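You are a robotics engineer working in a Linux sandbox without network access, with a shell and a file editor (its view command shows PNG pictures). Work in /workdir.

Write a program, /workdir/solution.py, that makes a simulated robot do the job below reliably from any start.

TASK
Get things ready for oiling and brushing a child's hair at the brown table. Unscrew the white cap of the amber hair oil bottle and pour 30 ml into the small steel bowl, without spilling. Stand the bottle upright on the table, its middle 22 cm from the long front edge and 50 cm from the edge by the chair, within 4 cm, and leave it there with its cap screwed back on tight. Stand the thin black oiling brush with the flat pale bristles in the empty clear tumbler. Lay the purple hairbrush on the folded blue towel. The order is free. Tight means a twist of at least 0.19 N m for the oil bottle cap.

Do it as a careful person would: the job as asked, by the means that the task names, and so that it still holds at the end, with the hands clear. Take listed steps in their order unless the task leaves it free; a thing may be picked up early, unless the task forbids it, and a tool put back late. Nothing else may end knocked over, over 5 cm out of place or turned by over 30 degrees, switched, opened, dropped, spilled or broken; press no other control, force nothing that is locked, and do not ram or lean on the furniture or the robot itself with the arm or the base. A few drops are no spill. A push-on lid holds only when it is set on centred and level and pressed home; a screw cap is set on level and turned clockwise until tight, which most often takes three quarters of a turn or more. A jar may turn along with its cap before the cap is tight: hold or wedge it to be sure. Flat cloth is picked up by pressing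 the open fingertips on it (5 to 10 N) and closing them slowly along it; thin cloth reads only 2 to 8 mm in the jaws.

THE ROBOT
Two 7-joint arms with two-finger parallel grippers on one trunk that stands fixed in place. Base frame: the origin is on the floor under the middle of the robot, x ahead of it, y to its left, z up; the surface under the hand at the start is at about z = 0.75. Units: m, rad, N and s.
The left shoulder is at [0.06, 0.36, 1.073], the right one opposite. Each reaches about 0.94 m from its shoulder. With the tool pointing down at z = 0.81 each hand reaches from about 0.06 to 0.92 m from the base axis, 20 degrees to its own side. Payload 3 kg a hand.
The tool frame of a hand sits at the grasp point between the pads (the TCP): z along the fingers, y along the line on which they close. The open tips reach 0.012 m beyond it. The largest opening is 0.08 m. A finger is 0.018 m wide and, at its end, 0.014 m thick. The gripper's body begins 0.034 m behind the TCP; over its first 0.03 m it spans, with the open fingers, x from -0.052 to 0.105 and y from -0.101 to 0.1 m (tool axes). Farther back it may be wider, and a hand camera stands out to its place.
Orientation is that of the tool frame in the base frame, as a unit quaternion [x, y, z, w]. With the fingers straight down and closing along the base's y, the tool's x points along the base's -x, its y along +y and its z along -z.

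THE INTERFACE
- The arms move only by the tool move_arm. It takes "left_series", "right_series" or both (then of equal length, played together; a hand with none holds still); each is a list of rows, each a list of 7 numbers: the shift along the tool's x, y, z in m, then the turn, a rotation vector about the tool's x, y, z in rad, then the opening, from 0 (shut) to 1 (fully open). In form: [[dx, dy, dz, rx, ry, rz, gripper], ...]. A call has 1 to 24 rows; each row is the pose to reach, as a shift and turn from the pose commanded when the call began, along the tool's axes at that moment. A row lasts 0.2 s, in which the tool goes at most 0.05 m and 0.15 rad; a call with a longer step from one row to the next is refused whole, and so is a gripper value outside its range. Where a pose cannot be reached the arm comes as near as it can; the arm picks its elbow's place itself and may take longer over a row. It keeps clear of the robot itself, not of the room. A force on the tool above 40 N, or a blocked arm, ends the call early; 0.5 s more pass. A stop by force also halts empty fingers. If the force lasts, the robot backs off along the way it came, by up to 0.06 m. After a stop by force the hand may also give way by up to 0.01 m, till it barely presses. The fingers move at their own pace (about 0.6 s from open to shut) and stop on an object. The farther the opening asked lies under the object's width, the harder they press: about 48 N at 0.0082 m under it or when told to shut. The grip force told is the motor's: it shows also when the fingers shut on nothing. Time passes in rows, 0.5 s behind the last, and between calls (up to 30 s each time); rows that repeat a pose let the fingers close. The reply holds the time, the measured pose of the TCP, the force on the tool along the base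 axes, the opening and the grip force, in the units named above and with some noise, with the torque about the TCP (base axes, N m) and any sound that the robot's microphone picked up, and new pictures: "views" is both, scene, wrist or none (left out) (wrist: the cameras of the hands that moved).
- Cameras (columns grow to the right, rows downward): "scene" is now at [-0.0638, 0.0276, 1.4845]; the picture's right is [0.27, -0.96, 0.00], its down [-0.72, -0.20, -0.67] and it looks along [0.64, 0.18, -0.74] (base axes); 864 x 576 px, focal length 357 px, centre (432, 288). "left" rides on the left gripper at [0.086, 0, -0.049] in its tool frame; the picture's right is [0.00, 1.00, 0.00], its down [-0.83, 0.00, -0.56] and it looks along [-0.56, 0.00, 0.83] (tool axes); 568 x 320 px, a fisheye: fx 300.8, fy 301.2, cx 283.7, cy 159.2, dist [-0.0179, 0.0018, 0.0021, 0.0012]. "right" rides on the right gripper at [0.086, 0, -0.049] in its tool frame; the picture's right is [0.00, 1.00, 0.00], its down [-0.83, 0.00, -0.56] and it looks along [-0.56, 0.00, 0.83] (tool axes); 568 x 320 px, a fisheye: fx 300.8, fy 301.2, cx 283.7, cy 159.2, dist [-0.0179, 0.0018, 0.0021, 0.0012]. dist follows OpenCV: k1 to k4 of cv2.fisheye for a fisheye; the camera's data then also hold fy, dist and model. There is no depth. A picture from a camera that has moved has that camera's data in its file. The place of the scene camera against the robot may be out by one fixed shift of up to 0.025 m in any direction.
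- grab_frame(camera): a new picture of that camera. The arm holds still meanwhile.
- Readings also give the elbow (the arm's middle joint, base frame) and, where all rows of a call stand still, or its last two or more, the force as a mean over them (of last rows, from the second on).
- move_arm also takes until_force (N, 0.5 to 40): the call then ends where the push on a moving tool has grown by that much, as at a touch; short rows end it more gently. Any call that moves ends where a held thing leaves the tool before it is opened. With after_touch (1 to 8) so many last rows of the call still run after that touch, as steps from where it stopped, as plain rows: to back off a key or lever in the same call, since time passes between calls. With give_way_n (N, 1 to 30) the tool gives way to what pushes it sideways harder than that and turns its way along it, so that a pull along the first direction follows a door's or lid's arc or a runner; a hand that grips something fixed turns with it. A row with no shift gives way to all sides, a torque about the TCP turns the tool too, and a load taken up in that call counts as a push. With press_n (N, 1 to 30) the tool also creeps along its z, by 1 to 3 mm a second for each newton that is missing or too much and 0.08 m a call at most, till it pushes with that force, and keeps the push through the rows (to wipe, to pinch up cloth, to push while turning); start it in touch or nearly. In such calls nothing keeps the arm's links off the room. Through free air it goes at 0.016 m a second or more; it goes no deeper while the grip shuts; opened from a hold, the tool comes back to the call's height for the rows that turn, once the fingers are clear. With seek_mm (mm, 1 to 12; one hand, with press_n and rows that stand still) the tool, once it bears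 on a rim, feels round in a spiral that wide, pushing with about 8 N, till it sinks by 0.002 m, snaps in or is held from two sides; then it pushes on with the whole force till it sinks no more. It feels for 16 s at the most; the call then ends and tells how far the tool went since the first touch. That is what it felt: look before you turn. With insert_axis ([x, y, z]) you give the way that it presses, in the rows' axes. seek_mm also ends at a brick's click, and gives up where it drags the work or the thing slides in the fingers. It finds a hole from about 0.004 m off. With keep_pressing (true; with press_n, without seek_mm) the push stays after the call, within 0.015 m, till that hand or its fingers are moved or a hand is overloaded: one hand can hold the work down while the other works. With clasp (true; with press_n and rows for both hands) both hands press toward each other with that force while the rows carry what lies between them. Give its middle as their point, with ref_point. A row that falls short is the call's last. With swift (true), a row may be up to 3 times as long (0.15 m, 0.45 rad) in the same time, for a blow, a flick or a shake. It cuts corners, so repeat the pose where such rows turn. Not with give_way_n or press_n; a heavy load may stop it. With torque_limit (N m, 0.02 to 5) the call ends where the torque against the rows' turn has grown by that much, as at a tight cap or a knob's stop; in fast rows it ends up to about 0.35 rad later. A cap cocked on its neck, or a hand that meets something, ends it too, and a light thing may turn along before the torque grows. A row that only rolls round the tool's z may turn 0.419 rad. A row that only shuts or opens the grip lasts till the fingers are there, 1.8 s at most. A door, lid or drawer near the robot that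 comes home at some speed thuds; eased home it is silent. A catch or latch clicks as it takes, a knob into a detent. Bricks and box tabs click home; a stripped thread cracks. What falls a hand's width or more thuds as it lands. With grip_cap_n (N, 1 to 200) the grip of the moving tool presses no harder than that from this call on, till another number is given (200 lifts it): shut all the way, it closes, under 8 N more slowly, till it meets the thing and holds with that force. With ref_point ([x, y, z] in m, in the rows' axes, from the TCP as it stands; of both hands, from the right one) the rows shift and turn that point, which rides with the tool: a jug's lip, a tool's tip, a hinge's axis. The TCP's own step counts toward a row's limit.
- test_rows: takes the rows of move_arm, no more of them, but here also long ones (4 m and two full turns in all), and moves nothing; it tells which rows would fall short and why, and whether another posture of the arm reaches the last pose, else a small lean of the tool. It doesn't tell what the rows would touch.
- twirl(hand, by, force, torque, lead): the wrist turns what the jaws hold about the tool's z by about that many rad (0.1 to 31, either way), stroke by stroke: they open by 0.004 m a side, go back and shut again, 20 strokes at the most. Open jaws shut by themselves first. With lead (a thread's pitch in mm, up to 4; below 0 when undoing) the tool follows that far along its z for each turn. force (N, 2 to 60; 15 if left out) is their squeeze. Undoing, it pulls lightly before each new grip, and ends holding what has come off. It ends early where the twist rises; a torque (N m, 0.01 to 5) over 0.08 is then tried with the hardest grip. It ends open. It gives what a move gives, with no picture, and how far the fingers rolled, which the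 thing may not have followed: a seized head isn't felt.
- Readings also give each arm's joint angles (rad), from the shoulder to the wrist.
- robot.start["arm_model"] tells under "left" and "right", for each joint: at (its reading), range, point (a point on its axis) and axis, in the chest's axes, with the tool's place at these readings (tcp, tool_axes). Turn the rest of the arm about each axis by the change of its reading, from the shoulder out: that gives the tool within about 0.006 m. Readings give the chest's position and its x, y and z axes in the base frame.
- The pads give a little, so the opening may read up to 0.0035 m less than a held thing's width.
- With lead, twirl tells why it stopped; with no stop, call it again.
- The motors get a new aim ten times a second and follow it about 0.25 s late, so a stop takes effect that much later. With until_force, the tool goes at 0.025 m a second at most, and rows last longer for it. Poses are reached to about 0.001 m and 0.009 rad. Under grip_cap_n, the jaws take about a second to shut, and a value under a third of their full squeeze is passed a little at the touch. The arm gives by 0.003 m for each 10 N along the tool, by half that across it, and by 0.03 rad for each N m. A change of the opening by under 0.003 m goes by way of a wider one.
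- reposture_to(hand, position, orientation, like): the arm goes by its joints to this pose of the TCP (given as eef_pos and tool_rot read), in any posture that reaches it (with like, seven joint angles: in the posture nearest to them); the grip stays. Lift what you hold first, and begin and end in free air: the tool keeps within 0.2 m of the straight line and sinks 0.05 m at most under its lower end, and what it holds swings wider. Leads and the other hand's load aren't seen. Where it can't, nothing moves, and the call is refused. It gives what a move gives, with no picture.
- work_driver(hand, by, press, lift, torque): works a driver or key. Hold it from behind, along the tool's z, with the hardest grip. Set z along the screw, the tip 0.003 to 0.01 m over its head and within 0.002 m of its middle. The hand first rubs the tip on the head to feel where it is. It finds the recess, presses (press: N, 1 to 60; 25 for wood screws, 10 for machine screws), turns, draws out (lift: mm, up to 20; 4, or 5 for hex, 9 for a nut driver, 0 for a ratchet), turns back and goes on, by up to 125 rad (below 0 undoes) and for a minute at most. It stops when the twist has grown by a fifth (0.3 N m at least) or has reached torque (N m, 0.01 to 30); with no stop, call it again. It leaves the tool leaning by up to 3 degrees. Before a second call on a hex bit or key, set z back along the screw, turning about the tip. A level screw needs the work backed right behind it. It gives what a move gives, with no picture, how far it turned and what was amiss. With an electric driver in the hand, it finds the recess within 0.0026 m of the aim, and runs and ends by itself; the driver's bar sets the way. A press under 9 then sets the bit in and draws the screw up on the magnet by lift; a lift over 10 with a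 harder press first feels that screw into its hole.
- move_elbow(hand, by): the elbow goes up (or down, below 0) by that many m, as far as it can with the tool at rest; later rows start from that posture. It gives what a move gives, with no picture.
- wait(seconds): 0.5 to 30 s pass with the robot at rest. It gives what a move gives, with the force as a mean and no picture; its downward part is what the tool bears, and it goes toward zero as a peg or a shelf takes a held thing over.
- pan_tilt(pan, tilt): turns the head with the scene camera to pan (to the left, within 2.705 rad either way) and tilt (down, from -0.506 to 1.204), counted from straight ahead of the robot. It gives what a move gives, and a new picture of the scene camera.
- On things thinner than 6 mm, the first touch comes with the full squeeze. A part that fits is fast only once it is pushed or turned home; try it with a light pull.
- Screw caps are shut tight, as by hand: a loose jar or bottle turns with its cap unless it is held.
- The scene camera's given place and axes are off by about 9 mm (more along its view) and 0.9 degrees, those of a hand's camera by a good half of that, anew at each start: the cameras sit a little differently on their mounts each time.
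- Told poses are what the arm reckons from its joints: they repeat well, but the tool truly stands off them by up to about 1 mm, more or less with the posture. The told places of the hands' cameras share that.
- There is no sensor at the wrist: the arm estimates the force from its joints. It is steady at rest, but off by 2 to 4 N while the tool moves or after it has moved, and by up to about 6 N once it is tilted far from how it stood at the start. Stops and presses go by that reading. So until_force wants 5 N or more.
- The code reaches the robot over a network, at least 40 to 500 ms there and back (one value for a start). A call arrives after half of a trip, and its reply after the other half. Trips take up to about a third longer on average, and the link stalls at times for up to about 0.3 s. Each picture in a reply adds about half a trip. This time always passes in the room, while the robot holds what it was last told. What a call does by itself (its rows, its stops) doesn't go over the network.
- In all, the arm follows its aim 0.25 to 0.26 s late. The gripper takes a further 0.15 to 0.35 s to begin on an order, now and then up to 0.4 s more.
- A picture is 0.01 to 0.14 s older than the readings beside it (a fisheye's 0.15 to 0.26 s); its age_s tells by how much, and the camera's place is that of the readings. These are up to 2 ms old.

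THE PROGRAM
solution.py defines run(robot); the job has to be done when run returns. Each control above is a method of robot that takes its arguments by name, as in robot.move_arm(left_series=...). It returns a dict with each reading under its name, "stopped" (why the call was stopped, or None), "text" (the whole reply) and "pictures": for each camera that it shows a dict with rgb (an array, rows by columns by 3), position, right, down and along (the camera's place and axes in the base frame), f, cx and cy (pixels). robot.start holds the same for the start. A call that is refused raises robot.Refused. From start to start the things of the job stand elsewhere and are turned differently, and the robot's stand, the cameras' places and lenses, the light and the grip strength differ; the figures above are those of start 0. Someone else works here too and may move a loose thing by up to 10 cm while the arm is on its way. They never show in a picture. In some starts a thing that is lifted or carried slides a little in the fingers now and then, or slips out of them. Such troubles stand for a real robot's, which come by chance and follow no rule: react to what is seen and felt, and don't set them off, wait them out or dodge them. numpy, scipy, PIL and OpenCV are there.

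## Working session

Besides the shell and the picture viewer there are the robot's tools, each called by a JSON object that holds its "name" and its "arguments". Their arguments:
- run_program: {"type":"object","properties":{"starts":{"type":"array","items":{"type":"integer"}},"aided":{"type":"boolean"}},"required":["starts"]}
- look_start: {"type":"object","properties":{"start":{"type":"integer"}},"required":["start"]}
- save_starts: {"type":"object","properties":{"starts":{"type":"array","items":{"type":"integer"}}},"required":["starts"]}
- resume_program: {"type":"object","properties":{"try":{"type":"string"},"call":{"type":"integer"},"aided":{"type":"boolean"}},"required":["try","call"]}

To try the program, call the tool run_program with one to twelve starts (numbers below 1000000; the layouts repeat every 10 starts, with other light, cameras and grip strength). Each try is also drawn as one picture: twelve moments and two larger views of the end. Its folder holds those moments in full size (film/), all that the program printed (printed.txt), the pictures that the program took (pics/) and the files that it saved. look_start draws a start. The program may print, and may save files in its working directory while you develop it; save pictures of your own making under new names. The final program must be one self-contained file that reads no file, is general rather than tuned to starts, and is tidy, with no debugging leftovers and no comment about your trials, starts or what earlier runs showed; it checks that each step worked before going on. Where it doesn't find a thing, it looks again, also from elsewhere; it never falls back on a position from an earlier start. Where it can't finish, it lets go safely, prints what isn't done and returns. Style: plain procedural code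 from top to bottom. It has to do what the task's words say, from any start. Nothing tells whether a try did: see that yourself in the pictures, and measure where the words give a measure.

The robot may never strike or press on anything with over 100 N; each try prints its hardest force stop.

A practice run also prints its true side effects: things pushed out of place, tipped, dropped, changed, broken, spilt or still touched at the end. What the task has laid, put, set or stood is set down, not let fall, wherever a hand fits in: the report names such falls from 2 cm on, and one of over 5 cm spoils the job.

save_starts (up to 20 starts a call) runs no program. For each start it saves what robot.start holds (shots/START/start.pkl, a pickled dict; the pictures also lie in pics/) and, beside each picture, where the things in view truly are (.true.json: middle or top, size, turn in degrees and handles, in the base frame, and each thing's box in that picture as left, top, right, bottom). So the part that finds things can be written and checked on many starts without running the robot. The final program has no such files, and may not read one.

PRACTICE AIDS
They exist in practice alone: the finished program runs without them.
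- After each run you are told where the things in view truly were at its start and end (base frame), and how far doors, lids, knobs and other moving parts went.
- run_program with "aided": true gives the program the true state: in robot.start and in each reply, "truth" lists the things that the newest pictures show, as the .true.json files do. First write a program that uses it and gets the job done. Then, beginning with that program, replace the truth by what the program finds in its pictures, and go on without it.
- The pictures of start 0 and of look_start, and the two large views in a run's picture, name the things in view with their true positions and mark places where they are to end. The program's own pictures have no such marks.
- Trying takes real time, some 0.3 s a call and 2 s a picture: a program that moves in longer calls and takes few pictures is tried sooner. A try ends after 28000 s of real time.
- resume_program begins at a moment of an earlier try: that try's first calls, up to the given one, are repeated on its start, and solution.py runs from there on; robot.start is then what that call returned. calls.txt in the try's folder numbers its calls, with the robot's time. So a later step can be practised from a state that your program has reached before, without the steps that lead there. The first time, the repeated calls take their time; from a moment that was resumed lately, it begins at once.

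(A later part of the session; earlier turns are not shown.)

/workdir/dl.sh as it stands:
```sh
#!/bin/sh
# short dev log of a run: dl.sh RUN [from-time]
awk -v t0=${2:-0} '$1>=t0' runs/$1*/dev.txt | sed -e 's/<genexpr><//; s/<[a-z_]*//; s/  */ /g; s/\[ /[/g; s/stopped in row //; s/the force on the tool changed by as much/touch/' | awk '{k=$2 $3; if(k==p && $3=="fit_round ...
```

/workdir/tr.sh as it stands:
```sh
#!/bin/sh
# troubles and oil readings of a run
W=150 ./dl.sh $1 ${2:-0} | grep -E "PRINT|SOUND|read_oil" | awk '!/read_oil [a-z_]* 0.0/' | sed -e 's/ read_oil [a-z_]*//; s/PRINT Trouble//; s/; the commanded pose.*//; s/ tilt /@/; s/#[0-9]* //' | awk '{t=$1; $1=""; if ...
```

```bash
cd /workdir; ./tr.sh 025_start19; W=170 ./dl.sh 025_start19 | head -150
```

```text
|  1.7@88.4 |  2.7@88.7 |  5.4@89.5 |  4.7@90.0 |  12.7@90.0 |  17.6@90.6 |  18.4@90.7 |  20.3@91.1 |  21.2@91.3 |  21.2@91.8 |  22.5@91.8 |  22.5@92.3 |  24.2@93.0 |  25.1@93.0 |  25.6@93.1 |  26.5@93.6 |  26.9@93.6 |  29.2@94.1 |  35.5@70.6 | 373.8 : the cap is no longer to be seen | 408.9 : the cap is not to be seen (x2) | 456.8 : the bottle is still open | 493.4 : the cap is not to be seen (x3) | 573.2 while letting go: the bottle is still open | 624.4 while letting go: the bottle has not met the table | 628.1 : the left hand is not free | 640.0 while letting go: the bottle has not met the table | 643.3 : the left hand is not free | 655.4 while letting go: the bottle has not met the table | 658.6 : the left hand is not free | 670.7 while letting go: the bottle has not met the table | 674.0 : the left hand is not free | 685.9 while letting go: the bottle has not met the table | 689.2 : the left hand is not free 
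 28.4 #9 calibrate survey True {'left': array([0.0019, -0.0063, 0.0039, -0.0028, -0.0031, -0.0005]), 'right': array([0.0042, 0.0032, -0.0096, 0.0036, 0.007 , -0.0001])} c
 28.4 #9 match find table [0.566 0.06 0. ] 0.69 
 28.4 #9 match find towel [0.486 0.326 91.6667] 0.69 err [-4. -4.] -178 
 28.4 #9 match find hairbrush [0.391 0.029 81. ] 0.74 err [-1. -3.] 0 cpu 2.5
 28.4 #9 match find hairbrush [0.393 0.007 83. ] 0.29 err [1. -25.] 2 cpu 2.5
 28.4 #9 match find hairbrush [0.379 0.003 84. ] 0.21 err [-13. -29.] 3 cpu 2.5
 28.4 #9 match find tumbler [0.698 0.233 0. ] 0.77 err [-1. 2.] -17 cpu 2.5
 28.4 #9 match find oiling brush [0.408 -0.181 183.3333] 0.78 err [-2. -1.] 0 cpu 3.0
 28.4 #9 match find bowl [0.529 -0.072 0. ] 0.80 err [-1. -2.] 90 
 28.4 #9 match find bottle [0.581 0.131 0. ] 0.66 err [0. 1.] 36 
 28.4 #9 choose pick_up the hairbrush ('left', -0.05, 0) of 10 
 55.7 #10 match look_again hairbrush [0.393 0.036 81. ] 0.88 err [1. 4.] 0 
 58.2 #11 match look_again hairbrush [0.393 0.039 81. ] 0.90 err [1. 7.] 0 
 64.6 #11 lower pick_up False z 0.7658 aim 0.7655 
 66.5 #11 set_grip pick_up left 0.00 -> 0.0254 36.4N 
 69.4 #11 choose carry_hairbrush the towel 0 of 2 
 74.7 #12 towel_misfit carry_hairbrush 0.00170 
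 81.6 STOP lower 23 (left hand): the force on the tool changed by as muc [] [0.4881, 0.2754, 0.8214] [0.4499, -0.4202, 1.1003]
 81.6 #12 lower carry_hairbrush True z 0.8214 aim 0.8000 
 87.2 #13 match look_again towel [0.482 0.332 90. ] 0.60 err [-8. 2.] -180 
 88.3 #14 match look_again hairbrush [0.485 0.321 91. ] 0.96 err [-1. 3.] 0 
 93.1 #14 choose pick_up the oiling brush ('left', -0.06, 180) of 21 
 100.6 #15 match look_again oiling brush [0.409 -0.18 183.3333] 0.46 err [-1. 0.] 0 
 102.9 #16 match look_again oiling brush [0.409 -0.18 184.1667] 0.60 err [-1. 0.] 1 
 109.3 #16 lower pick_up False z 0.7625 aim 0.7625 
 112.2 #16 set_grip pick_up left 0.00 -> 0.0127 7.9N 
 113.5 #16 set_grip pick_up left 0.00 -> 0.0124 17.6N 
 128.8 #16 choose watch_tumbler look into the tumbler (array([0.7382, 0.0575, 1.05 ]), array([-257., 42., 0.])) of 5 
 133.7 #17 match look_again tumbler [0.698 0.231 0. ] 0.87 err [-1. 0.] -17 
 133.7 #17 choose carry_oiling_brush the tumbler -71.43077304705919 of 6 
 140.6 #18 match look_again tumbler [0.699 0.23 0. ] 0.71 err [0. -1.] -17 
 145.5 #19 match carry_oiling_brush tumbler [0.698 0.231 0. ] 0.65 err [-1. 0.] -17 
 152.8 STOP lower 23 (left hand): the force on the tool changed by as muc [] [0.7104, 0.1972, 0.8991] [0.7378, 0.0579, 1.0498]
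 152.8 #19 lower carry_oiling_brush True z 0.8991 aim 0.8965 
 166.9 #20 match look_again tumbler [0.698 0.23 0. ] 0.81 err [-1. -1.] -17 
 172.0 #20 darkened stand_oiling_brush 0.244 
 172.0 #20 choose heading_at the bottle 220 of 3 
 175.4 #21 match look_again bottle [0.576 0.129 0. ] 1.06 err [-5. -1.] 36 
 177.5 #22 match look_again bottle [0.576 0.128 0. ] 0.98 err [-5. -2.] 36 
 185.8 #24 fit_round fit_bottle [0.5798 0.1315 0.8675] tilt [0. 0.] q 0.70 err [-1.2 1.5 -1.5] 
 191.6 #24 lower grip_top False z 0.8720 aim 0.8715 
 193.3 #24 set_grip grip_top left 0.00 -> 0.0239 36.3N 
 213.5 #24 set_grip pass_bottle right 0.00 -> 0.0422 35.8N 
 225.2 #26 fit_round fit_bottle [0.4894 -0.0198 1.0336] tilt [-0. 0.1] q 0.54 err [-0.6 1.2 -1.4] 
 231.6 #26 lower grip_top False z 1.0372 aim 1.0376 
 233.5 #26 set_grip grip_top left 0.00 -> 0.0239 36.0N 
 264.1 STOP unscrew_cap it has come off its thread and is still held ['rolled: -5.428'] [0.4894, -0.021, 1.0457] [0.4882, -0.015, 0.9473]
 277.3 #27 bare_spot cap_spot [0.51 0.09] 
 278.4 #27 choose heading_at the cap 180 of 13 
 291.2 STOP lower 21 (left hand): the force on the tool changed by as muc [] [0.5099, 0.0897, 0.7624] [0.4893, -0.1999, 0.9471]
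 291.2 #27 lower set_cap_down True z 0.7624 aim 0.7600 
 299.1 #27 choose set_up_pouring the bowl 105 of 6 
 303.6 #27 choose set_up_pouring look into the bowl (array([0.5088, 0.0034, 0.9171]), array([-255., 98., 0.])) of 6 
 306.3 #28 match look_again bowl [0.53 -0.067 0. ] 0.97 err [-0. 3.] 90 
 311.4 #29 match look_again bowl [0.531 -0.064 0. ] 0.91 err [1. 6.] 90 
 313.9 #30 read_oil pour_until_enough 0.0 tilt 70.1 
 317.0 #31 read_oil pour_bout 0.0 tilt 81.0 
 318.2 #32 read_oil pour_bout 0.0 tilt 81.3 
 319.5 #33 read_oil pour_bout 0.0 tilt 82.1 
 320.7 #34 read_oil pour_bout 0.0 tilt 83.0 
 321.9 #35 read_oil pour_bout 0.0 tilt 83.1 
 323.3 #36 read_oil pour_bout 0.0 tilt 84.1 
 324.5 #37 read_oil pour_bout 0.0 tilt 84.7 
 325.9 #38 read_oil pour_bout 0.0 tilt 85.1 
 327.1 #39 read_oil pour_bout 0.0 tilt 85.8 
 328.3 #40 read_oil pour_bout 0.0 tilt 86.3 
 329.6 #41 read_oil pour_bout 0.0 tilt 87.4 
 330.8 #42 read_oil pour_bout 0.0 tilt 87.8 
 332.0 #43 read_oil pour_bout 1.7 tilt 88.4 
 333.2 #44 read_oil pour_bout 2.7 tilt 88.7 
 334.4 #45 read_oil pour_bout 5.4 tilt 89.5 
 335.7 #46 read_oil pour_bout 4.7 tilt 90.0 
 336.9 #47 read_oil pour_bout 12.7 tilt 90.0 
 338.1 #48 read_oil pour_bout 17.6 tilt 90.6 
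 339.4 #49 read_oil pour_bout 18.4 tilt 90.7 
 340.6 #50 read_oil pour_bout 20.3 tilt 91.1 
 341.8 #51 read_oil pour_bout 21.2 tilt 91.3 
 343.0 #52 read_oil pour_bout 21.2 tilt 91.8 
 344.3 #53 read_oil pour_bout 22.5 tilt 91.8 
 345.5 #54 read_oil pour_bout 22.5 tilt 92.3 
 346.7 #55 read_oil pour_bout 24.2 tilt 93.0 
 347.9 #56 read_oil pour_bout 25.1 tilt 93.0 
 349.1 #57 read_oil pour_bout 25.6 tilt 93.1 
 350.4 #58 read_oil pour_bout 26.5 tilt 93.6 
 351.6 #59 read_oil pour_bout 26.9 tilt 93.6 
 352.8 #60 read_oil pour_bout 29.2 tilt 94.1 
 357.2 #61 read_oil pour_until_enough 35.5 tilt 70.6 
 369.9 #61 choose heading_at the cap 140 of 13 
 373.8 #62 match look_again cap [0.47 0.05 0. ] 0.00 err [-54. -145.] 82 
 373.8 PRINT Trouble: the cap is no longer to be seen
 405.9 #67 match seek_cap cap [0.54 -0.074 0. ] 0.90 err [16. -269.] 82 
 407.1 #67 match seek_cap cap [0.69 0.249 0. ] 0.75 err [166. 54.] 82 
 407.1 #67 match seek_cap cap [0.799 -0.166 0. ] 0.59 err [275. -361.] 82 
 408.9 #67 match seek_cap cap [0.67 0.295 0. ] 0.47 err [146. 100.] 82 
 408.9 #67 match seek_cap cap [0.603 0.458 0. ] 0.45 err [79. 263.] 82 
 408.9 PRINT Trouble: the cap is not to be seen
 440.2 #72 match seek_cap cap [0.54 -0.074 0. ] 0.87 err [16. -269.] 82 
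 440.2 #72 match seek_cap cap [0.685 0.249 0. ] 0.56 err [161. 54.] 82 
 440.2 #72 match seek_cap cap [0.8 -0.163 0. ] 0.55 err [276. -358.] 82 
 440.2 #72 match seek_cap cap [0.641 0.42 0. ] 0.49 err [117. 225.] 82 
 440.2 #72 choose heading_at the cap 0 of 3 
 450.5 #73 match look_again cap [0.652 0.433 0. ] 0.68 err [128. 238.] 82 
 450.5 #73 choose heading_at the cap 0 of 4 
 454.4 #74 match look_again cap [0.65 0.428 0. ] 0.74 err [126. 233.] 82 
 456.8 #75 match look_again cap [0.674 0.39 0. ] 0.91 err [150. 195.] 82 
 456.8 #75 match seek_cap cap [0.606 0.448 0. ] 0.52 err [82. 253.] 82 
 456.8 PRINT Trouble: the cap is not to be seen
 456.8 PRINT Trouble: the bottle is still open
 456.8 TROUBLE the bottle is still open
 489.1 #80 match seek_cap cap [0.539 -0.074 0. ] 0.88 err [15. -269.] 82 
 489.1 #80 match seek_cap cap [0.686 0.249 0. ] 0.55 err [162. 54.] 82 
 489.1 #80 match seek_cap cap [0.531 -0.117 0. ] 0.55 err [7. -312.] 82 
 489.1 #80 match seek_cap cap [0.467 0.318 0. ] 0.48 err [-57. 123.] 82 
 489.1 #80 match seek_cap cap [0.331 0.199 0. ] 0.47 err [-193. 4.] 82 
 489.1 #80 choose heading_at the cap 180 of 3 
 493.4 #81 match look_again cap [0.291 0.159 0. ] 0.00 err [-233. -36.] 82 
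 493.4 PRINT Trouble: the cap is not to be seen
 523.7 #86 match seek_cap cap [0.54 -0.075 0. ] 0.89 err [16. -270.] 82 
 523.7 #86 match seek_cap cap [0.69 0.249 0. ] 0.74 err [166. 54.] 82 
 523.7 #86 match seek_cap cap [0.799 -0.166 0. ] 0.61 err [275. -361.] 82 
 524.9 #86 match seek_cap cap [0.67 0.295 0. ] 0.48 err [146. 100.] 82 
 524.9 #86 match seek_cap cap [0.603 0.458 0. ] 0.45 err [79. 263.] 82 
 524.9 PRINT Trouble: the cap is not to be seen
 556.2 #91 match seek_cap cap [0.539 -0.073 0. ] 0.88 err [15. -268.] 82 
 556.2 #91 match seek_cap cap [0.684 0.249 0. ] 0.54 err [160. 54.] 82 
 556.2 #91 match seek_cap cap [0.8 -0.163 0. ] 0.55 err [276. -358.] 82 
 556.2 #91 match seek_cap cap [0.331 0.138 0. ] 0.47 err [-193. -57.] 82 
 556.2 #91 choose heading_at the cap 100 of 7 
 563.9 #92 match look_again cap [0.336 0.138 0. ] 0.66 err [-188. -57.] 82 
 566.3 #93 match look_again cap [0.337 0.168 0. ] 0.37 err [-187. -27.] 82 
 566.3 #93 match seek_cap cap [0.328 0.176 0. ] 0.60 err [-196. -19.] 82 
 566.3 #93 choose heading_at the cap 200 of 5 
 573.2 #94 match look_again cap [0.288 0.145 0. ] 0.00 err [-236. -50.] 82 
 573.2 PRINT Trouble: the cap is not to be seen
 573.2 PRINT Trouble while letting go: the bottle is still open
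 594.2 #96 fit_round fit_bottle [0.4899 -0.0199 1.0343] tilt [-0.2 -0.1] q 0.67 err [-1.1 1.1 -1.7] 
 600.6 #96 lower grip_top False z 1.0352 aim 1.0353 
 602.5 #96 set_grip grip_top left 0.00 -> 0.0170 35.9N 
 613.8 #96 choose heading_at the bottle 100 of 13 
 624.4 #96 lower stand_bottle False z 0.8682 aim 0.8670 
 624.4 PRINT Trouble while letting go: the bottle has not met the table
 628.1 PRINT Trouble: the left hand is not free
 628.1 TROUBLE the left hand is not free
 628.1 #96 choose heading_at the bottle 100 of 13 
 640.0 #96 lower stand_bottle False z 0.8682 aim 0.8670 
 640.0 PRINT Trouble while letting go: the bottle has not met the table
 643.3 PRINT Trouble: the left hand is not free
 643.3 TROUBLE the left hand is not free
 643.3 #96 choose heading_at the bottle 100 of 13 
 655.4 #96 lower stand_bottle False z 0.8683 aim 0.8670 
```

```bash
cd /workdir; cat src/h_oil.py
```

```text
# ---------------------------------------------------------------- the oil

CAP_GRIP = 0.123                            # height of the grasp point on the cap, over the bottle's base
PASS_PLACE = np.array([0.49, -0.02, 0.915])     # where the bottle's base is when it changes hands
PASS_HEADING = 100
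BODY_GRASP = PASS_PLACE + 0.032 * UP + toward(PASS_HEADING, 0.005), tool(PASS_HEADING, 0)
CAP_PLACE = np.array([0.51, 0.07])          # about where the loose cap waits
LEFT_ASIDE = np.array([0.5, 0.16, 1.09]), tool(PASS_HEADING)
POUR_BANK = 20      # the pouring hand leans away from the robot, which keeps its wrist within range
AFTERFLOW = 2.0     # ml that still arrive once the bottle is tipped back
MENISCUS = 5.0      # ml by which a still pool reads too high, as its edge creeps up the wall


def left_aside(robot, speed=1.0):
    """Takes the left hand up and out of the right hand's way."""
    place, axes = pose('left')
    if place[2] < 1.0 and not in_reach(robot, 'left', (lifted(place, 1.05), axes)):
        go(robot, 'left', place + toward(90, 0.06))
    travel(robot, 'left', *LEFT_ASIDE, 1.05, speed)


def close_views(robot, base, heading):
    """Two views from different sides, with the left hand just over the top of a bottle on this base."""
    place, side = base + 0.175 * UP, 1 if heading < 150 else -1
    turns = [turn for turn in side * np.array([90, -90, 60, -60, 30, -30])
             if min(clearance(place, tool(heading + share * turn), 0.7) for share in (0.3, 0.6, 1)) > 0.003]
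    views = []
    for turn in turns[:1] + [0]:
        go(robot, 'left', place, tool(heading + turn))
        views += look(robot, 'left')
    return views


def fit_bottle(robot, base, heading, freedom, slides):
    """Looks closely at the bottle's top and gives the bottle's base and axis."""
    views = close_views(robot, base, heading)
    parts = SHOULDER, CAP if 'cap' in DONE else MOUTH
    base, axes, share = max((fit_round(views, parts, base + slide, np.eye(3), freedom) for slide in slides),
                            key=lambda fit: fit[2])
    if share < 0.33:
        raise Trouble('the top of the bottle is not to be made out')
    return base, axes[:, 2]


def fit_held_bottle(robot):
    """Where the bottle truly is in the right hand, in which it may have slid."""
    slides = [toward(PASS_HEADING, ahead) - down * UP for ahead in (0, 0.009) for down in (0, 0.007, 0.014)]
    return fit_bottle(robot, PASS_PLACE, PASS_HEADING, (0.005, 0.005, 0.005, 0.01, 0.01, 0), slides)


def grip_top(robot, base, axis, name):
    """Comes down with the left hand and grips the cap, or the bare neck, of a bottle on this base."""
    place = base + (CAP_GRIP if 'cap' in DONE or name == 'cap' else CAP_GRIP - 0.003) * axis
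    set_grip(robot, 'left', 0.7)
    go(robot, 'left', place + 0.03 * UP, speed=0.5)
    lower(robot, 'left', place, None, place[2] + 0.004)
    HELD['left'] = name, pose('left')
    if not 0.013 < set_grip(robot, 'left', 0) < 0.029:
        set_grip(robot, 'left', 0.7)
        raise Trouble(f'the {name} is not properly between the fingers')


def top_grasp(name, spot, heading, pitch=90):
    """The left hand's pose on the top of the bottle, or on the loose cap, at this spot of the table."""
    axes = tool(heading, pitch)
    if name == 'cap':
        return lifted(spot, TABLE + 0.0115) - 0.006 * axes[:, 2], axes
    return lifted(spot, TABLE + CAP_GRIP), axes


def heading_at(robot, name, spot, pitches=(90,), headings=range(-20, 240, 20)):
    """A heading in which the left hand can hold the bottle or the loose cap on this spot, at each pitch."""
    options = []
    for heading in headings:
        grasps = [top_grasp(name, spot, heading, pitch) for pitch in pitches]
        gap = min(clearance(*grasp, 0.7, name) for grasp in grasps)
        if gap > 0.003:
            options.append((abs(wrapped(heading - PASS_HEADING)) / 100 - 200 * gap, 'left',
                            [(lifted(spot, 1.02), grasps[0][1])] + grasps, heading))
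    return choose(robot, options, 'the ' + name)


def come_over(robot, name, heights):
    """Comes down over the bottle or the loose cap with the left hand, looking anew; gives its heading."""
    need(name)
    GRIP['left'] = 0.7
    for _ in range(4):
        heading = heading_at(robot, name, PLACES[name])
        travel(robot, 'left', lifted(PLACES[name], heights[0]), tool(heading), 1.02)
        if look_again(robot, 'left', name):
            go(robot, 'left', lifted(PLACES[name], heights[1]))
            if look_again(robot, 'left', name):
                return heading
    raise Trouble(f'the {name} does not stay in its place')


def pick_bottle(robot):
    """Lifts the standing bottle by its top with the left hand."""
    heading = come_over(robot, 'bottle', (1.02, 0.945))
    freedom = 0.005, 0.005, 0.001, 0.003, 0.003, 0
    grip_top(robot, *fit_bottle(robot, lifted(PLACES['bottle'], TABLE), heading, freedom, [0]), 'bottle')
    rise(robot, 'left', 0.91, speed=0.3)
    rise(robot, 'left', PASS_PLACE[2] + CAP_GRIP, speed=0.5)
    if not holding('left'):
        raise Trouble('the bottle has slipped out')
    del PLACES['bottle']


def pass_bottle(robot):
    """The right hand takes the bottle round its body, and the left hand lets go of it."""
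    go(robot, 'left', PASS_PLACE + CAP_GRIP * UP, tool(PASS_HEADING), speed=0.5)
    place, axes = BODY_GRASP
    GRIP['right'] = 1.0
    go(robot, 'right', place - 0.16 * axes[:, 2] + 0.06 * UP, tool(PASS_HEADING + 10, 60))
    go(robot, 'right', place - 0.1 * axes[:, 2], axes)
    go(robot, 'right', place, speed=0.5)
    HELD['right'] = 'bottle', pose('right')
    if not 0.035 < set_grip(robot, 'right', 0) < 0.048:
        leave_bottle(robot)
        raise Trouble('the right hand has not got the bottle')
    set_grip(robot, 'left', 0.7)
    rise(robot, 'left', PASS_PLACE[2] + 0.175, speed=0.5)


def pick_fallen_bottle(robot):
    """Lifts the lying bottle with the right hand, round its body, and turns it upright."""
    grasps = [(abs(turn), 'right', -0.029, turn) for turn in range(-30, 31, 10)]
    pick_up(robot, 'fallen bottle', grasps, 0.767, 0.9, (0.035, 0.048), [200])
    HELD['right'] = 'bottle', pose('right')
    rise(robot, 'right', CRUISE, speed=0.5)
    go(robot, 'right', np.array([0.5, -0.15, CRUISE]), tool(PASS_HEADING + 30, 80), speed=0.6)
    bring_bottle_back(robot)


def leave_bottle(robot):
    """The right hand opens and draws back from the bottle."""
    set_grip(robot, 'right', 1.0)
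    place, axes = pose('right')
    go(robot, 'right', place - 0.1 * axes[:, 2], speed=0.6)
    go(robot, 'right', place - 0.16 * axes[:, 2] + 0.06 * UP, tool(PASS_HEADING + 10, 60))
    park(robot, 'right')


def unscrew_cap(robot, base, axis):
    """Takes the cap off the held bottle with the left hand."""
    for force in (40, 55, 60):
        grip_top(robot, base, axis, 'cap')
        if 'come off' in str(note(robot.twirl(hand='left', by=-12, force=force, lead=-3))['stopped']):
            DONE.discard('cap')
            PLACES['cap'] = np.r_[CAP_PLACE, 0]
            if not go(robot, 'left', pose('left')[0] + 0.03 * UP, touch=10):
                return
        set_grip(robot, 'left', 0.7)
        rise(robot, 'left', PASS_PLACE[2] + 0.175, speed=0.5)
    raise Trouble('the cap does not come off')


def hold_bottle_aside(robot, y):
    """Takes the right hand, with the bottle upright, well clear of the left hand's work at this y."""
    place = np.r_[BODY_GRASP[0][0], min(y - 0.26, -0.2), BODY_GRASP[0][2]]
    if holding('right') and pose('right')[0][1] > place[1]:
        go(robot, 'right', place, BODY_GRASP[1], speed=0.5)


def cap_spot(robot):
    """Looks for a bare spot where the cap can be set down."""
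    hold_bottle_aside(robot, CAP_PLACE[1])
    spot = bare_spot(look(robot, 'left'), CAP_PLACE, 0.09)
    hold_bottle_aside(robot, spot[1])
    return spot


def set_cap_down(robot, spot, heading, pitch, height):
    PLACES['cap'] = np.r_[spot, 0]
    travel(robot, 'left', lifted(spot, 0.8), tool(heading, pitch), height, speed=0.6)
    lower(robot, 'left', lifted(spot, 0.76), None, 0.785)
    set_grip(robot, 'left', 0.6)
    rise(robot, 'left', 0.83, speed=0.4)


def put_cap_down(robot):
    """Stands the cap on the table, where it waits during the pouring."""
    left_aside(robot, speed=0.5)
    spot = cap_spot(robot)
    set_cap_down(robot, spot, heading_at(robot, 'cap', spot), 90, 1.02)


def topple_cap(robot, headings):
    """Topples the cap forward by a quarter turn, onto a free spot; gives the heading in which it fell.

    The fingers lean one way to take it and the other way to set it down.  Where there is no room
    to lean, the cap is only moved.
    """
    left_aside(robot)
    spot = cap_spot(robot)
    landing = heading_at(robot, 'cap', spot, (114, 50))
    options = []
    for heading in headings:
        for pitch in (50, 90):
            place, axes = top_grasp('cap', PLACES['cap'], heading, pitch)
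            gap = clearance(place, axes, 0.6, 'cap')
            if gap > 0.003:
                options.append((pitch / 10 - 100 * gap, 'left',
                                [(lifted(place, CRUISE), axes), (place, axes)], (place, axes, pitch)))
    place, axes, pitch = choose(robot, options, 'the cap')
    GRIP['left'] = 0.6
    travel(robot, 'left', place + 0.04 * UP, axes)
    lower(robot, 'left', place, axes, place[2] + 0.004)
    HELD['left'] = 'turning cap', pose('left')
    if not 0.018 < set_grip(robot, 'left', 0) < 0.029:
        set_grip(robot, 'left', 0.6)
        raise Trouble('the cap is not properly between the fingers')
    rise(robot, 'left', 0.8, speed=0.3)
    set_cap_down(robot, spot, landing, 114 if pitch == 50 else 90, 0.86)
    return landing


def inspect_cap(robot):
    """Looks closely at the loose cap; gives the views, the way it lies and the heading of its axis."""
    hold_bottle_aside(robot, PLACES['cap'][1])
    heading = come_over(robot, 'cap', (0.98, 0.85))
    views = close_views(robot, lifted(PLACES['cap'], TABLE - 0.108), heading)
    centre, posture, axis = fit_loose_cap(views, PLACES['cap'])
    PLACES['cap'] = np.r_[centre[:2], 0]
    return views, posture, axis


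def seek_cap(robot, attempt):
    """Looks over the table for the loose cap, and closely at each white spot in turn."""
    hold_bottle_aside(robot, -0.05)
    views = look_around(robot, ['left'], attempt)
    for _ in range(5):
        PLACES['cap'], _ = match(views, 'cap', (0.56, 0.05), (0.25, 0.45))
        for view in views:
            cv2.circle(view['hidden'], project(view, lifted(PLACES['cap'], 0.76)).astype(int).tolist(), 25, 1, -1)
        try:
            return inspect_cap(robot)
        except Trouble:
            del PLACES['cap']
    raise Trouble('the cap is not to be seen')


def fetch_cap(robot, attempt):
    """Picks the loose cap up from the table with the left hand, open end down."""
    views, posture, axis = inspect_cap(robot) if attempt == 0 and 'cap' in PLACES else seek_cap(robot, attempt)
    fell = None
    for _ in range(6):
        if posture == 'upright':
            break
        headings = range(-20, 240, 20) if posture == 'upturned' else (axis, axis + 180)
        onward = [heading for heading in headings if fell is not None and abs(wrapped(heading - fell)) < 50]
        fell = topple_cap(robot, onward if onward and posture == 'lying' else headings)
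        views, posture, axis = inspect_cap(robot)
    base = lifted(PLACES['cap'], TABLE - 0.108)
    base, _, share = fit_round(views, (CAP,), base, np.eye(3), (0.005, 0.005, 0.001, 0, 0, 0))
    if posture != 'upright' or share < 0.4:
        raise Trouble('the cap does not stand upright')
    grip_top(robot, base, UP, 'cap')
    rise(robot, 'left', 0.8, speed=0.3)
    rise(robot, 'left', 1.0, speed=0.6)


def pouring_pose(lip, heading, tilt):
    """The right hand's pose that tilts the bottle with its lip over the bowl."""
    axes = tool(heading, tilt, POUR_BANK)
    height = 0.823 + max(0.0, 0.122 * np.cos(np.radians(tilt)) - 0.01)
    return lifted(PLACES['bowl'], height) - toward(heading, 0.005) - axes @ lip, axes


def set_up_pouring(robot, lip, distance):
    """Brings the bottle over the bowl and the left camera opposite; gives the heading, or None if the bowl moved."""
    def back(heading):
        place, axes = pouring_pose(lip, heading, 45)
        return place + 0.07 * UP - toward(heading, 0.07), axes

    options = []
    for cost, heading in enumerate((105, 120, 90, 135, 75, 150)):
        poses = [back(heading), pouring_pose(lip, heading, 70), pouring_pose(lip, heading, 100)]
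        if clearance(*poses[1], 0.55, 'bowl') > 0.01:
            options.append((cost, 'right', poses, heading))
    heading = choose(robot, options, 'the bowl')
    go(robot, 'right', *back(heading), speed=0.5)
    options = []
    for cost, (side, pitch) in enumerate(((0, 98), (-20, 98), (20, 98), (0, 110), (-40, 98), (40, 98))):
        camera = lifted(PLACES['bowl'], 0.765 + 1.11 * distance) + toward(heading + side, distance)
        axes = tool(heading + side, pitch)
        place = camera - axes @ (0.086, 0, -0.049)
        options.append((cost, 'left', [(place + 0.08 * UP, axes), (place, axes)], (place, axes)))
    place, axes = choose(robot, options, 'look into the bowl')
    go(robot, 'left', place + 0.08 * UP, axes)
    if not look_again(robot, 'left', 'bowl'):
        return None
    go(robot, 'right', *pouring_pose(lip, heading, 70), speed=0.4)
    if not in_reach(robot, 'left', (place, axes)):
        return None
    go(robot, 'left', place, axes, speed=0.5)
    ready = look_again(robot, 'left', 'bowl') and in_reach(robot, 'right', pouring_pose(lip, heading, 100))
    return heading if ready else None


def read_oil(robot):
    """The oil in the bowl as the left camera shows it now; None if the bowl is not in its place."""
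    view = make_view('left', robot.grab_frame(camera='left')['pictures']['left'], NOW)
    centre = fit_bowl(view, PLACES['bowl'][:2])
    return None if centre is None else oil_in_bowl(view, centre)


def pour_bout(robot, lip, heading, tilt, settled):
    """Tilts the bottle slowly on until the bowl holds enough, and tips it back; gives the tilt reached."""
    oil, still = settled, True
    try:
        go(robot, 'right', *pouring_pose(lip, heading, tilt), speed=0.25)
        then = NOW['clock']
        while oil is not None and tilt < 100:
            still = still and abs(oil - settled) < 3
            if oil - MENISCUS * still > OIL_WANTED - AFTERFLOW:
                break
            tilt += min(0.8, (0.5 if still else 0.25) * (NOW['clock'] - then))
            then = NOW['clock']
            go(robot, 'right', *pouring_pose(lip, heading, tilt))
            oil = read_oil(robot)
    finally:
        go(robot, 'right', *pouring_pose(lip, heading, 70), speed=0.6)
    return tilt


def pour_until_enough(robot, lip, heading):
    """Pours in bouts, and reads the settled pool after each; tells whether the bowl stayed in sight."""
    tilt = 81.0
    for _ in range(6):
        note(robot.wait(seconds=1.5))
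        settled = read_oil(robot)
        if settled is None:
            return False
        if settled - MENISCUS > OIL_WANTED - 3:
            DONE.update(('oil', 'bowl'))
            return True
        tilt = pour_bout(robot, lip, heading, tilt, settled)
    raise Trouble('the oil in the bowl does not come to the amount wanted')


def pour_oil(robot, lip):
    for attempt in range(5):
        left_aside(robot)
        heading = set_up_pouring(robot, lip, 0.17 + 0.015 * attempt)
        if heading is not None and pour_until_enough(robot, lip, heading):
            return
    raise Trouble('the bowl does not stay in sight')


def right_bottle(robot):
    """Takes the left hand aside, and brings the bottle in the right hand upright at its carrying height."""
    left_aside(robot, speed=0.6)
    heading, tilt, _ = angles('right', *pose('right'))
    place = lifted(pose('right')[0], BODY_GRASP[0][2])
    if tilt > 30:
        go(robot, 'right', place, tool(heading, 30), speed=0.4)
    go(robot, 'right', place, BODY_GRASP[1], speed=0.5)


def bring_bottle_back(robot):
    """Takes the bottle in the right hand to where the left hand can reach its top."""
    if np.linalg.norm(pose('right')[0] - BODY_GRASP[0]) > 0.005:
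        right_bottle(robot)
        go(robot, 'right', *BODY_GRASP, speed=0.5)
        go(robot, 'right', *BODY_GRASP)


def cap_slide(robot):
    """How far the cap has slid down in the left hand."""
    views = look(robot, 'left')
    base = pose('left')[0] - CAP_GRIP * UP
    fits = [fit_round(views, (CAP,), base - slide * UP, np.eye(3), (0.001, 0.001, 0.005, 0, 0, 0), (0.003, 0.0015, 0.001))
            for slide in (0, 0.005, 0.01)]
    return base[2] - max(fits, key=lambda fit: fit[2])[0][2]


def screw_cap_on(robot):
    """Sets the cap in the left hand on the held bottle and screws it tight."""
    bring_bottle_back(robot)
    for _ in range(4):
        left_aside(robot, speed=0.5)
        slide = cap_slide(robot)
        base, axis = fit_held_bottle(robot)
        seat = base + (CAP_GRIP + slide) * axis
        go(robot, 'left', seat + 0.04 * UP, speed=0.7)
        go(robot, 'left', seat + 0.02 * UP, speed=0.3)
        if not lower(robot, 'left', seat - 0.004 * UP, None, seat[2] + 0.025) or pose('left')[0][2] > seat[2] + 0.01:
            rise(robot, 'left', PASS_PLACE[2] + 0.175, speed=0.3)
            continue
        if slide > 0.003:
            set_grip(robot, 'left', 0.45)
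            go(robot, 'left', pose('left')[0] - slide * UP, speed=0.3)
        reply = note(robot.twirl(hand='left', by=12, force=30, lead=3, torque=0.3))
        set_grip(robot, 'left', 0.7)
        rise(robot, 'left', PASS_PLACE[2] + 0.175, speed=0.5)
        rolled = re.search(r'rolled: (\S+)', reply['text'])
        if 'torque asked' in str(reply['stopped']) and rolled and float(rolled.group(1)) > 2:
            DONE.add('cap')
            del PLACES['cap']
            return
        unscrew_cap(robot, base, axis)
    raise Trouble('the cap does not go back on')


def take_bottle_back(robot):
    """The left hand takes the bottle by its top, and the right hand lets go of it."""
    bring_bottle_back(robot)
    try:
        base, axis = fit_held_bottle(robot)
    except Trouble:
        base, axis = PASS_PLACE, UP
    grip_top(robot, base, axis, 'bottle')
    leave_bottle(robot)


def stand_bottle(robot, near, reach):
    """Stands the bottle, which hangs from the left hand, on the freest spot within reach of a place."""
    spots = grid(near, reach, reach / 4).reshape(-1, 2)
    away = np.linalg.norm(spots - near[:2], axis=1)
    room = np.linalg.norm(spots[:, None] - solid_points('bottle')[:, :2], axis=2).min(1)
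    best = np.argmax(np.minimum(room, 0.05) - 0.3 * away - (away > reach))
    if room[best] < 0.026:
        raise Trouble('there is no room for the bottle')
    place = lifted(spots[best], TABLE + CAP_GRIP)
    axes = tool(heading_at(robot, 'bottle', place))
    travel(robot, 'left', place + 0.04 * UP, axes, PASS_PLACE[2] + CAP_GRIP, speed=0.5)
    if not lower(robot, 'left', place - 0.006 * UP, axes, place[2] + 0.022):
        raise Trouble('the bottle has not met the table')
    set_grip(robot, 'left', 0.7)
    rise(robot, 'left', 0.99, speed=0.5)
    PLACES['bottle'] = np.r_[spots[best], 0]
    look_again(robot, 'left', 'bottle')


def open_and_pour(robot):
    """Takes the cap off the bottle in the right hand and pours, from wherever that has got to."""
    if holding('left') == 'cap':
        put_cap_down(robot)
    bring_bottle_back(robot)
    base, axis = fit_held_bottle(robot)
    place, axes = pose('right')
    lip = (base + 0.122 * axis + toward(PASS_HEADING, 0.008) - place) @ axes
    if 'cap' in DONE:
        unscrew_cap(robot, base, axis)
        put_cap_down(robot)
    pour_oil(robot, lip)


def close_bottle(robot):
    """Puts the cap, wherever it is, back on the bottle in the right hand."""
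    for attempt in range(3):
        try:
            if holding('left') == 'turning cap':
                put_cap_down(robot)
            if not holding('left'):
                right_bottle(robot)
                fetch_cap(robot, attempt)
            return screw_cap_on(robot)
        except Trouble as trouble:
            if not holding('right'):
                raise
            print('Trouble:', trouble)
    raise Trouble('the bottle is still open')


def serve_oil(robot):
    need('table', 'bowl')
    if 'fallen bottle' in PLACES:
        pick_fallen_bottle(robot)
    else:
        pick_bottle(robot)
        if not {'oil', 'cap'} <= DONE:
            pass_bottle(robot)
    for attempt in range(3):
        try:
            if 'oil' not in DONE:
                open_and_pour(robot)
        except Trouble as trouble:
            if attempt == 2 or not holding('right'):
                raise
            print('Trouble:', trouble)
    if 'cap' not in DONE:
        close_bottle(robot)
    if holding('right'):
        take_bottle_back(robot)
    stand_bottle(robot, PLACES['table'], 0.02)
    park(robot, 'left')
    if np.linalg.norm(PLACES['bottle'][:2] - PLACES['table'][:2]) > 0.027:
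        raise Trouble('the bottle does not stand on its place')
    DONE.add('bottle')
```

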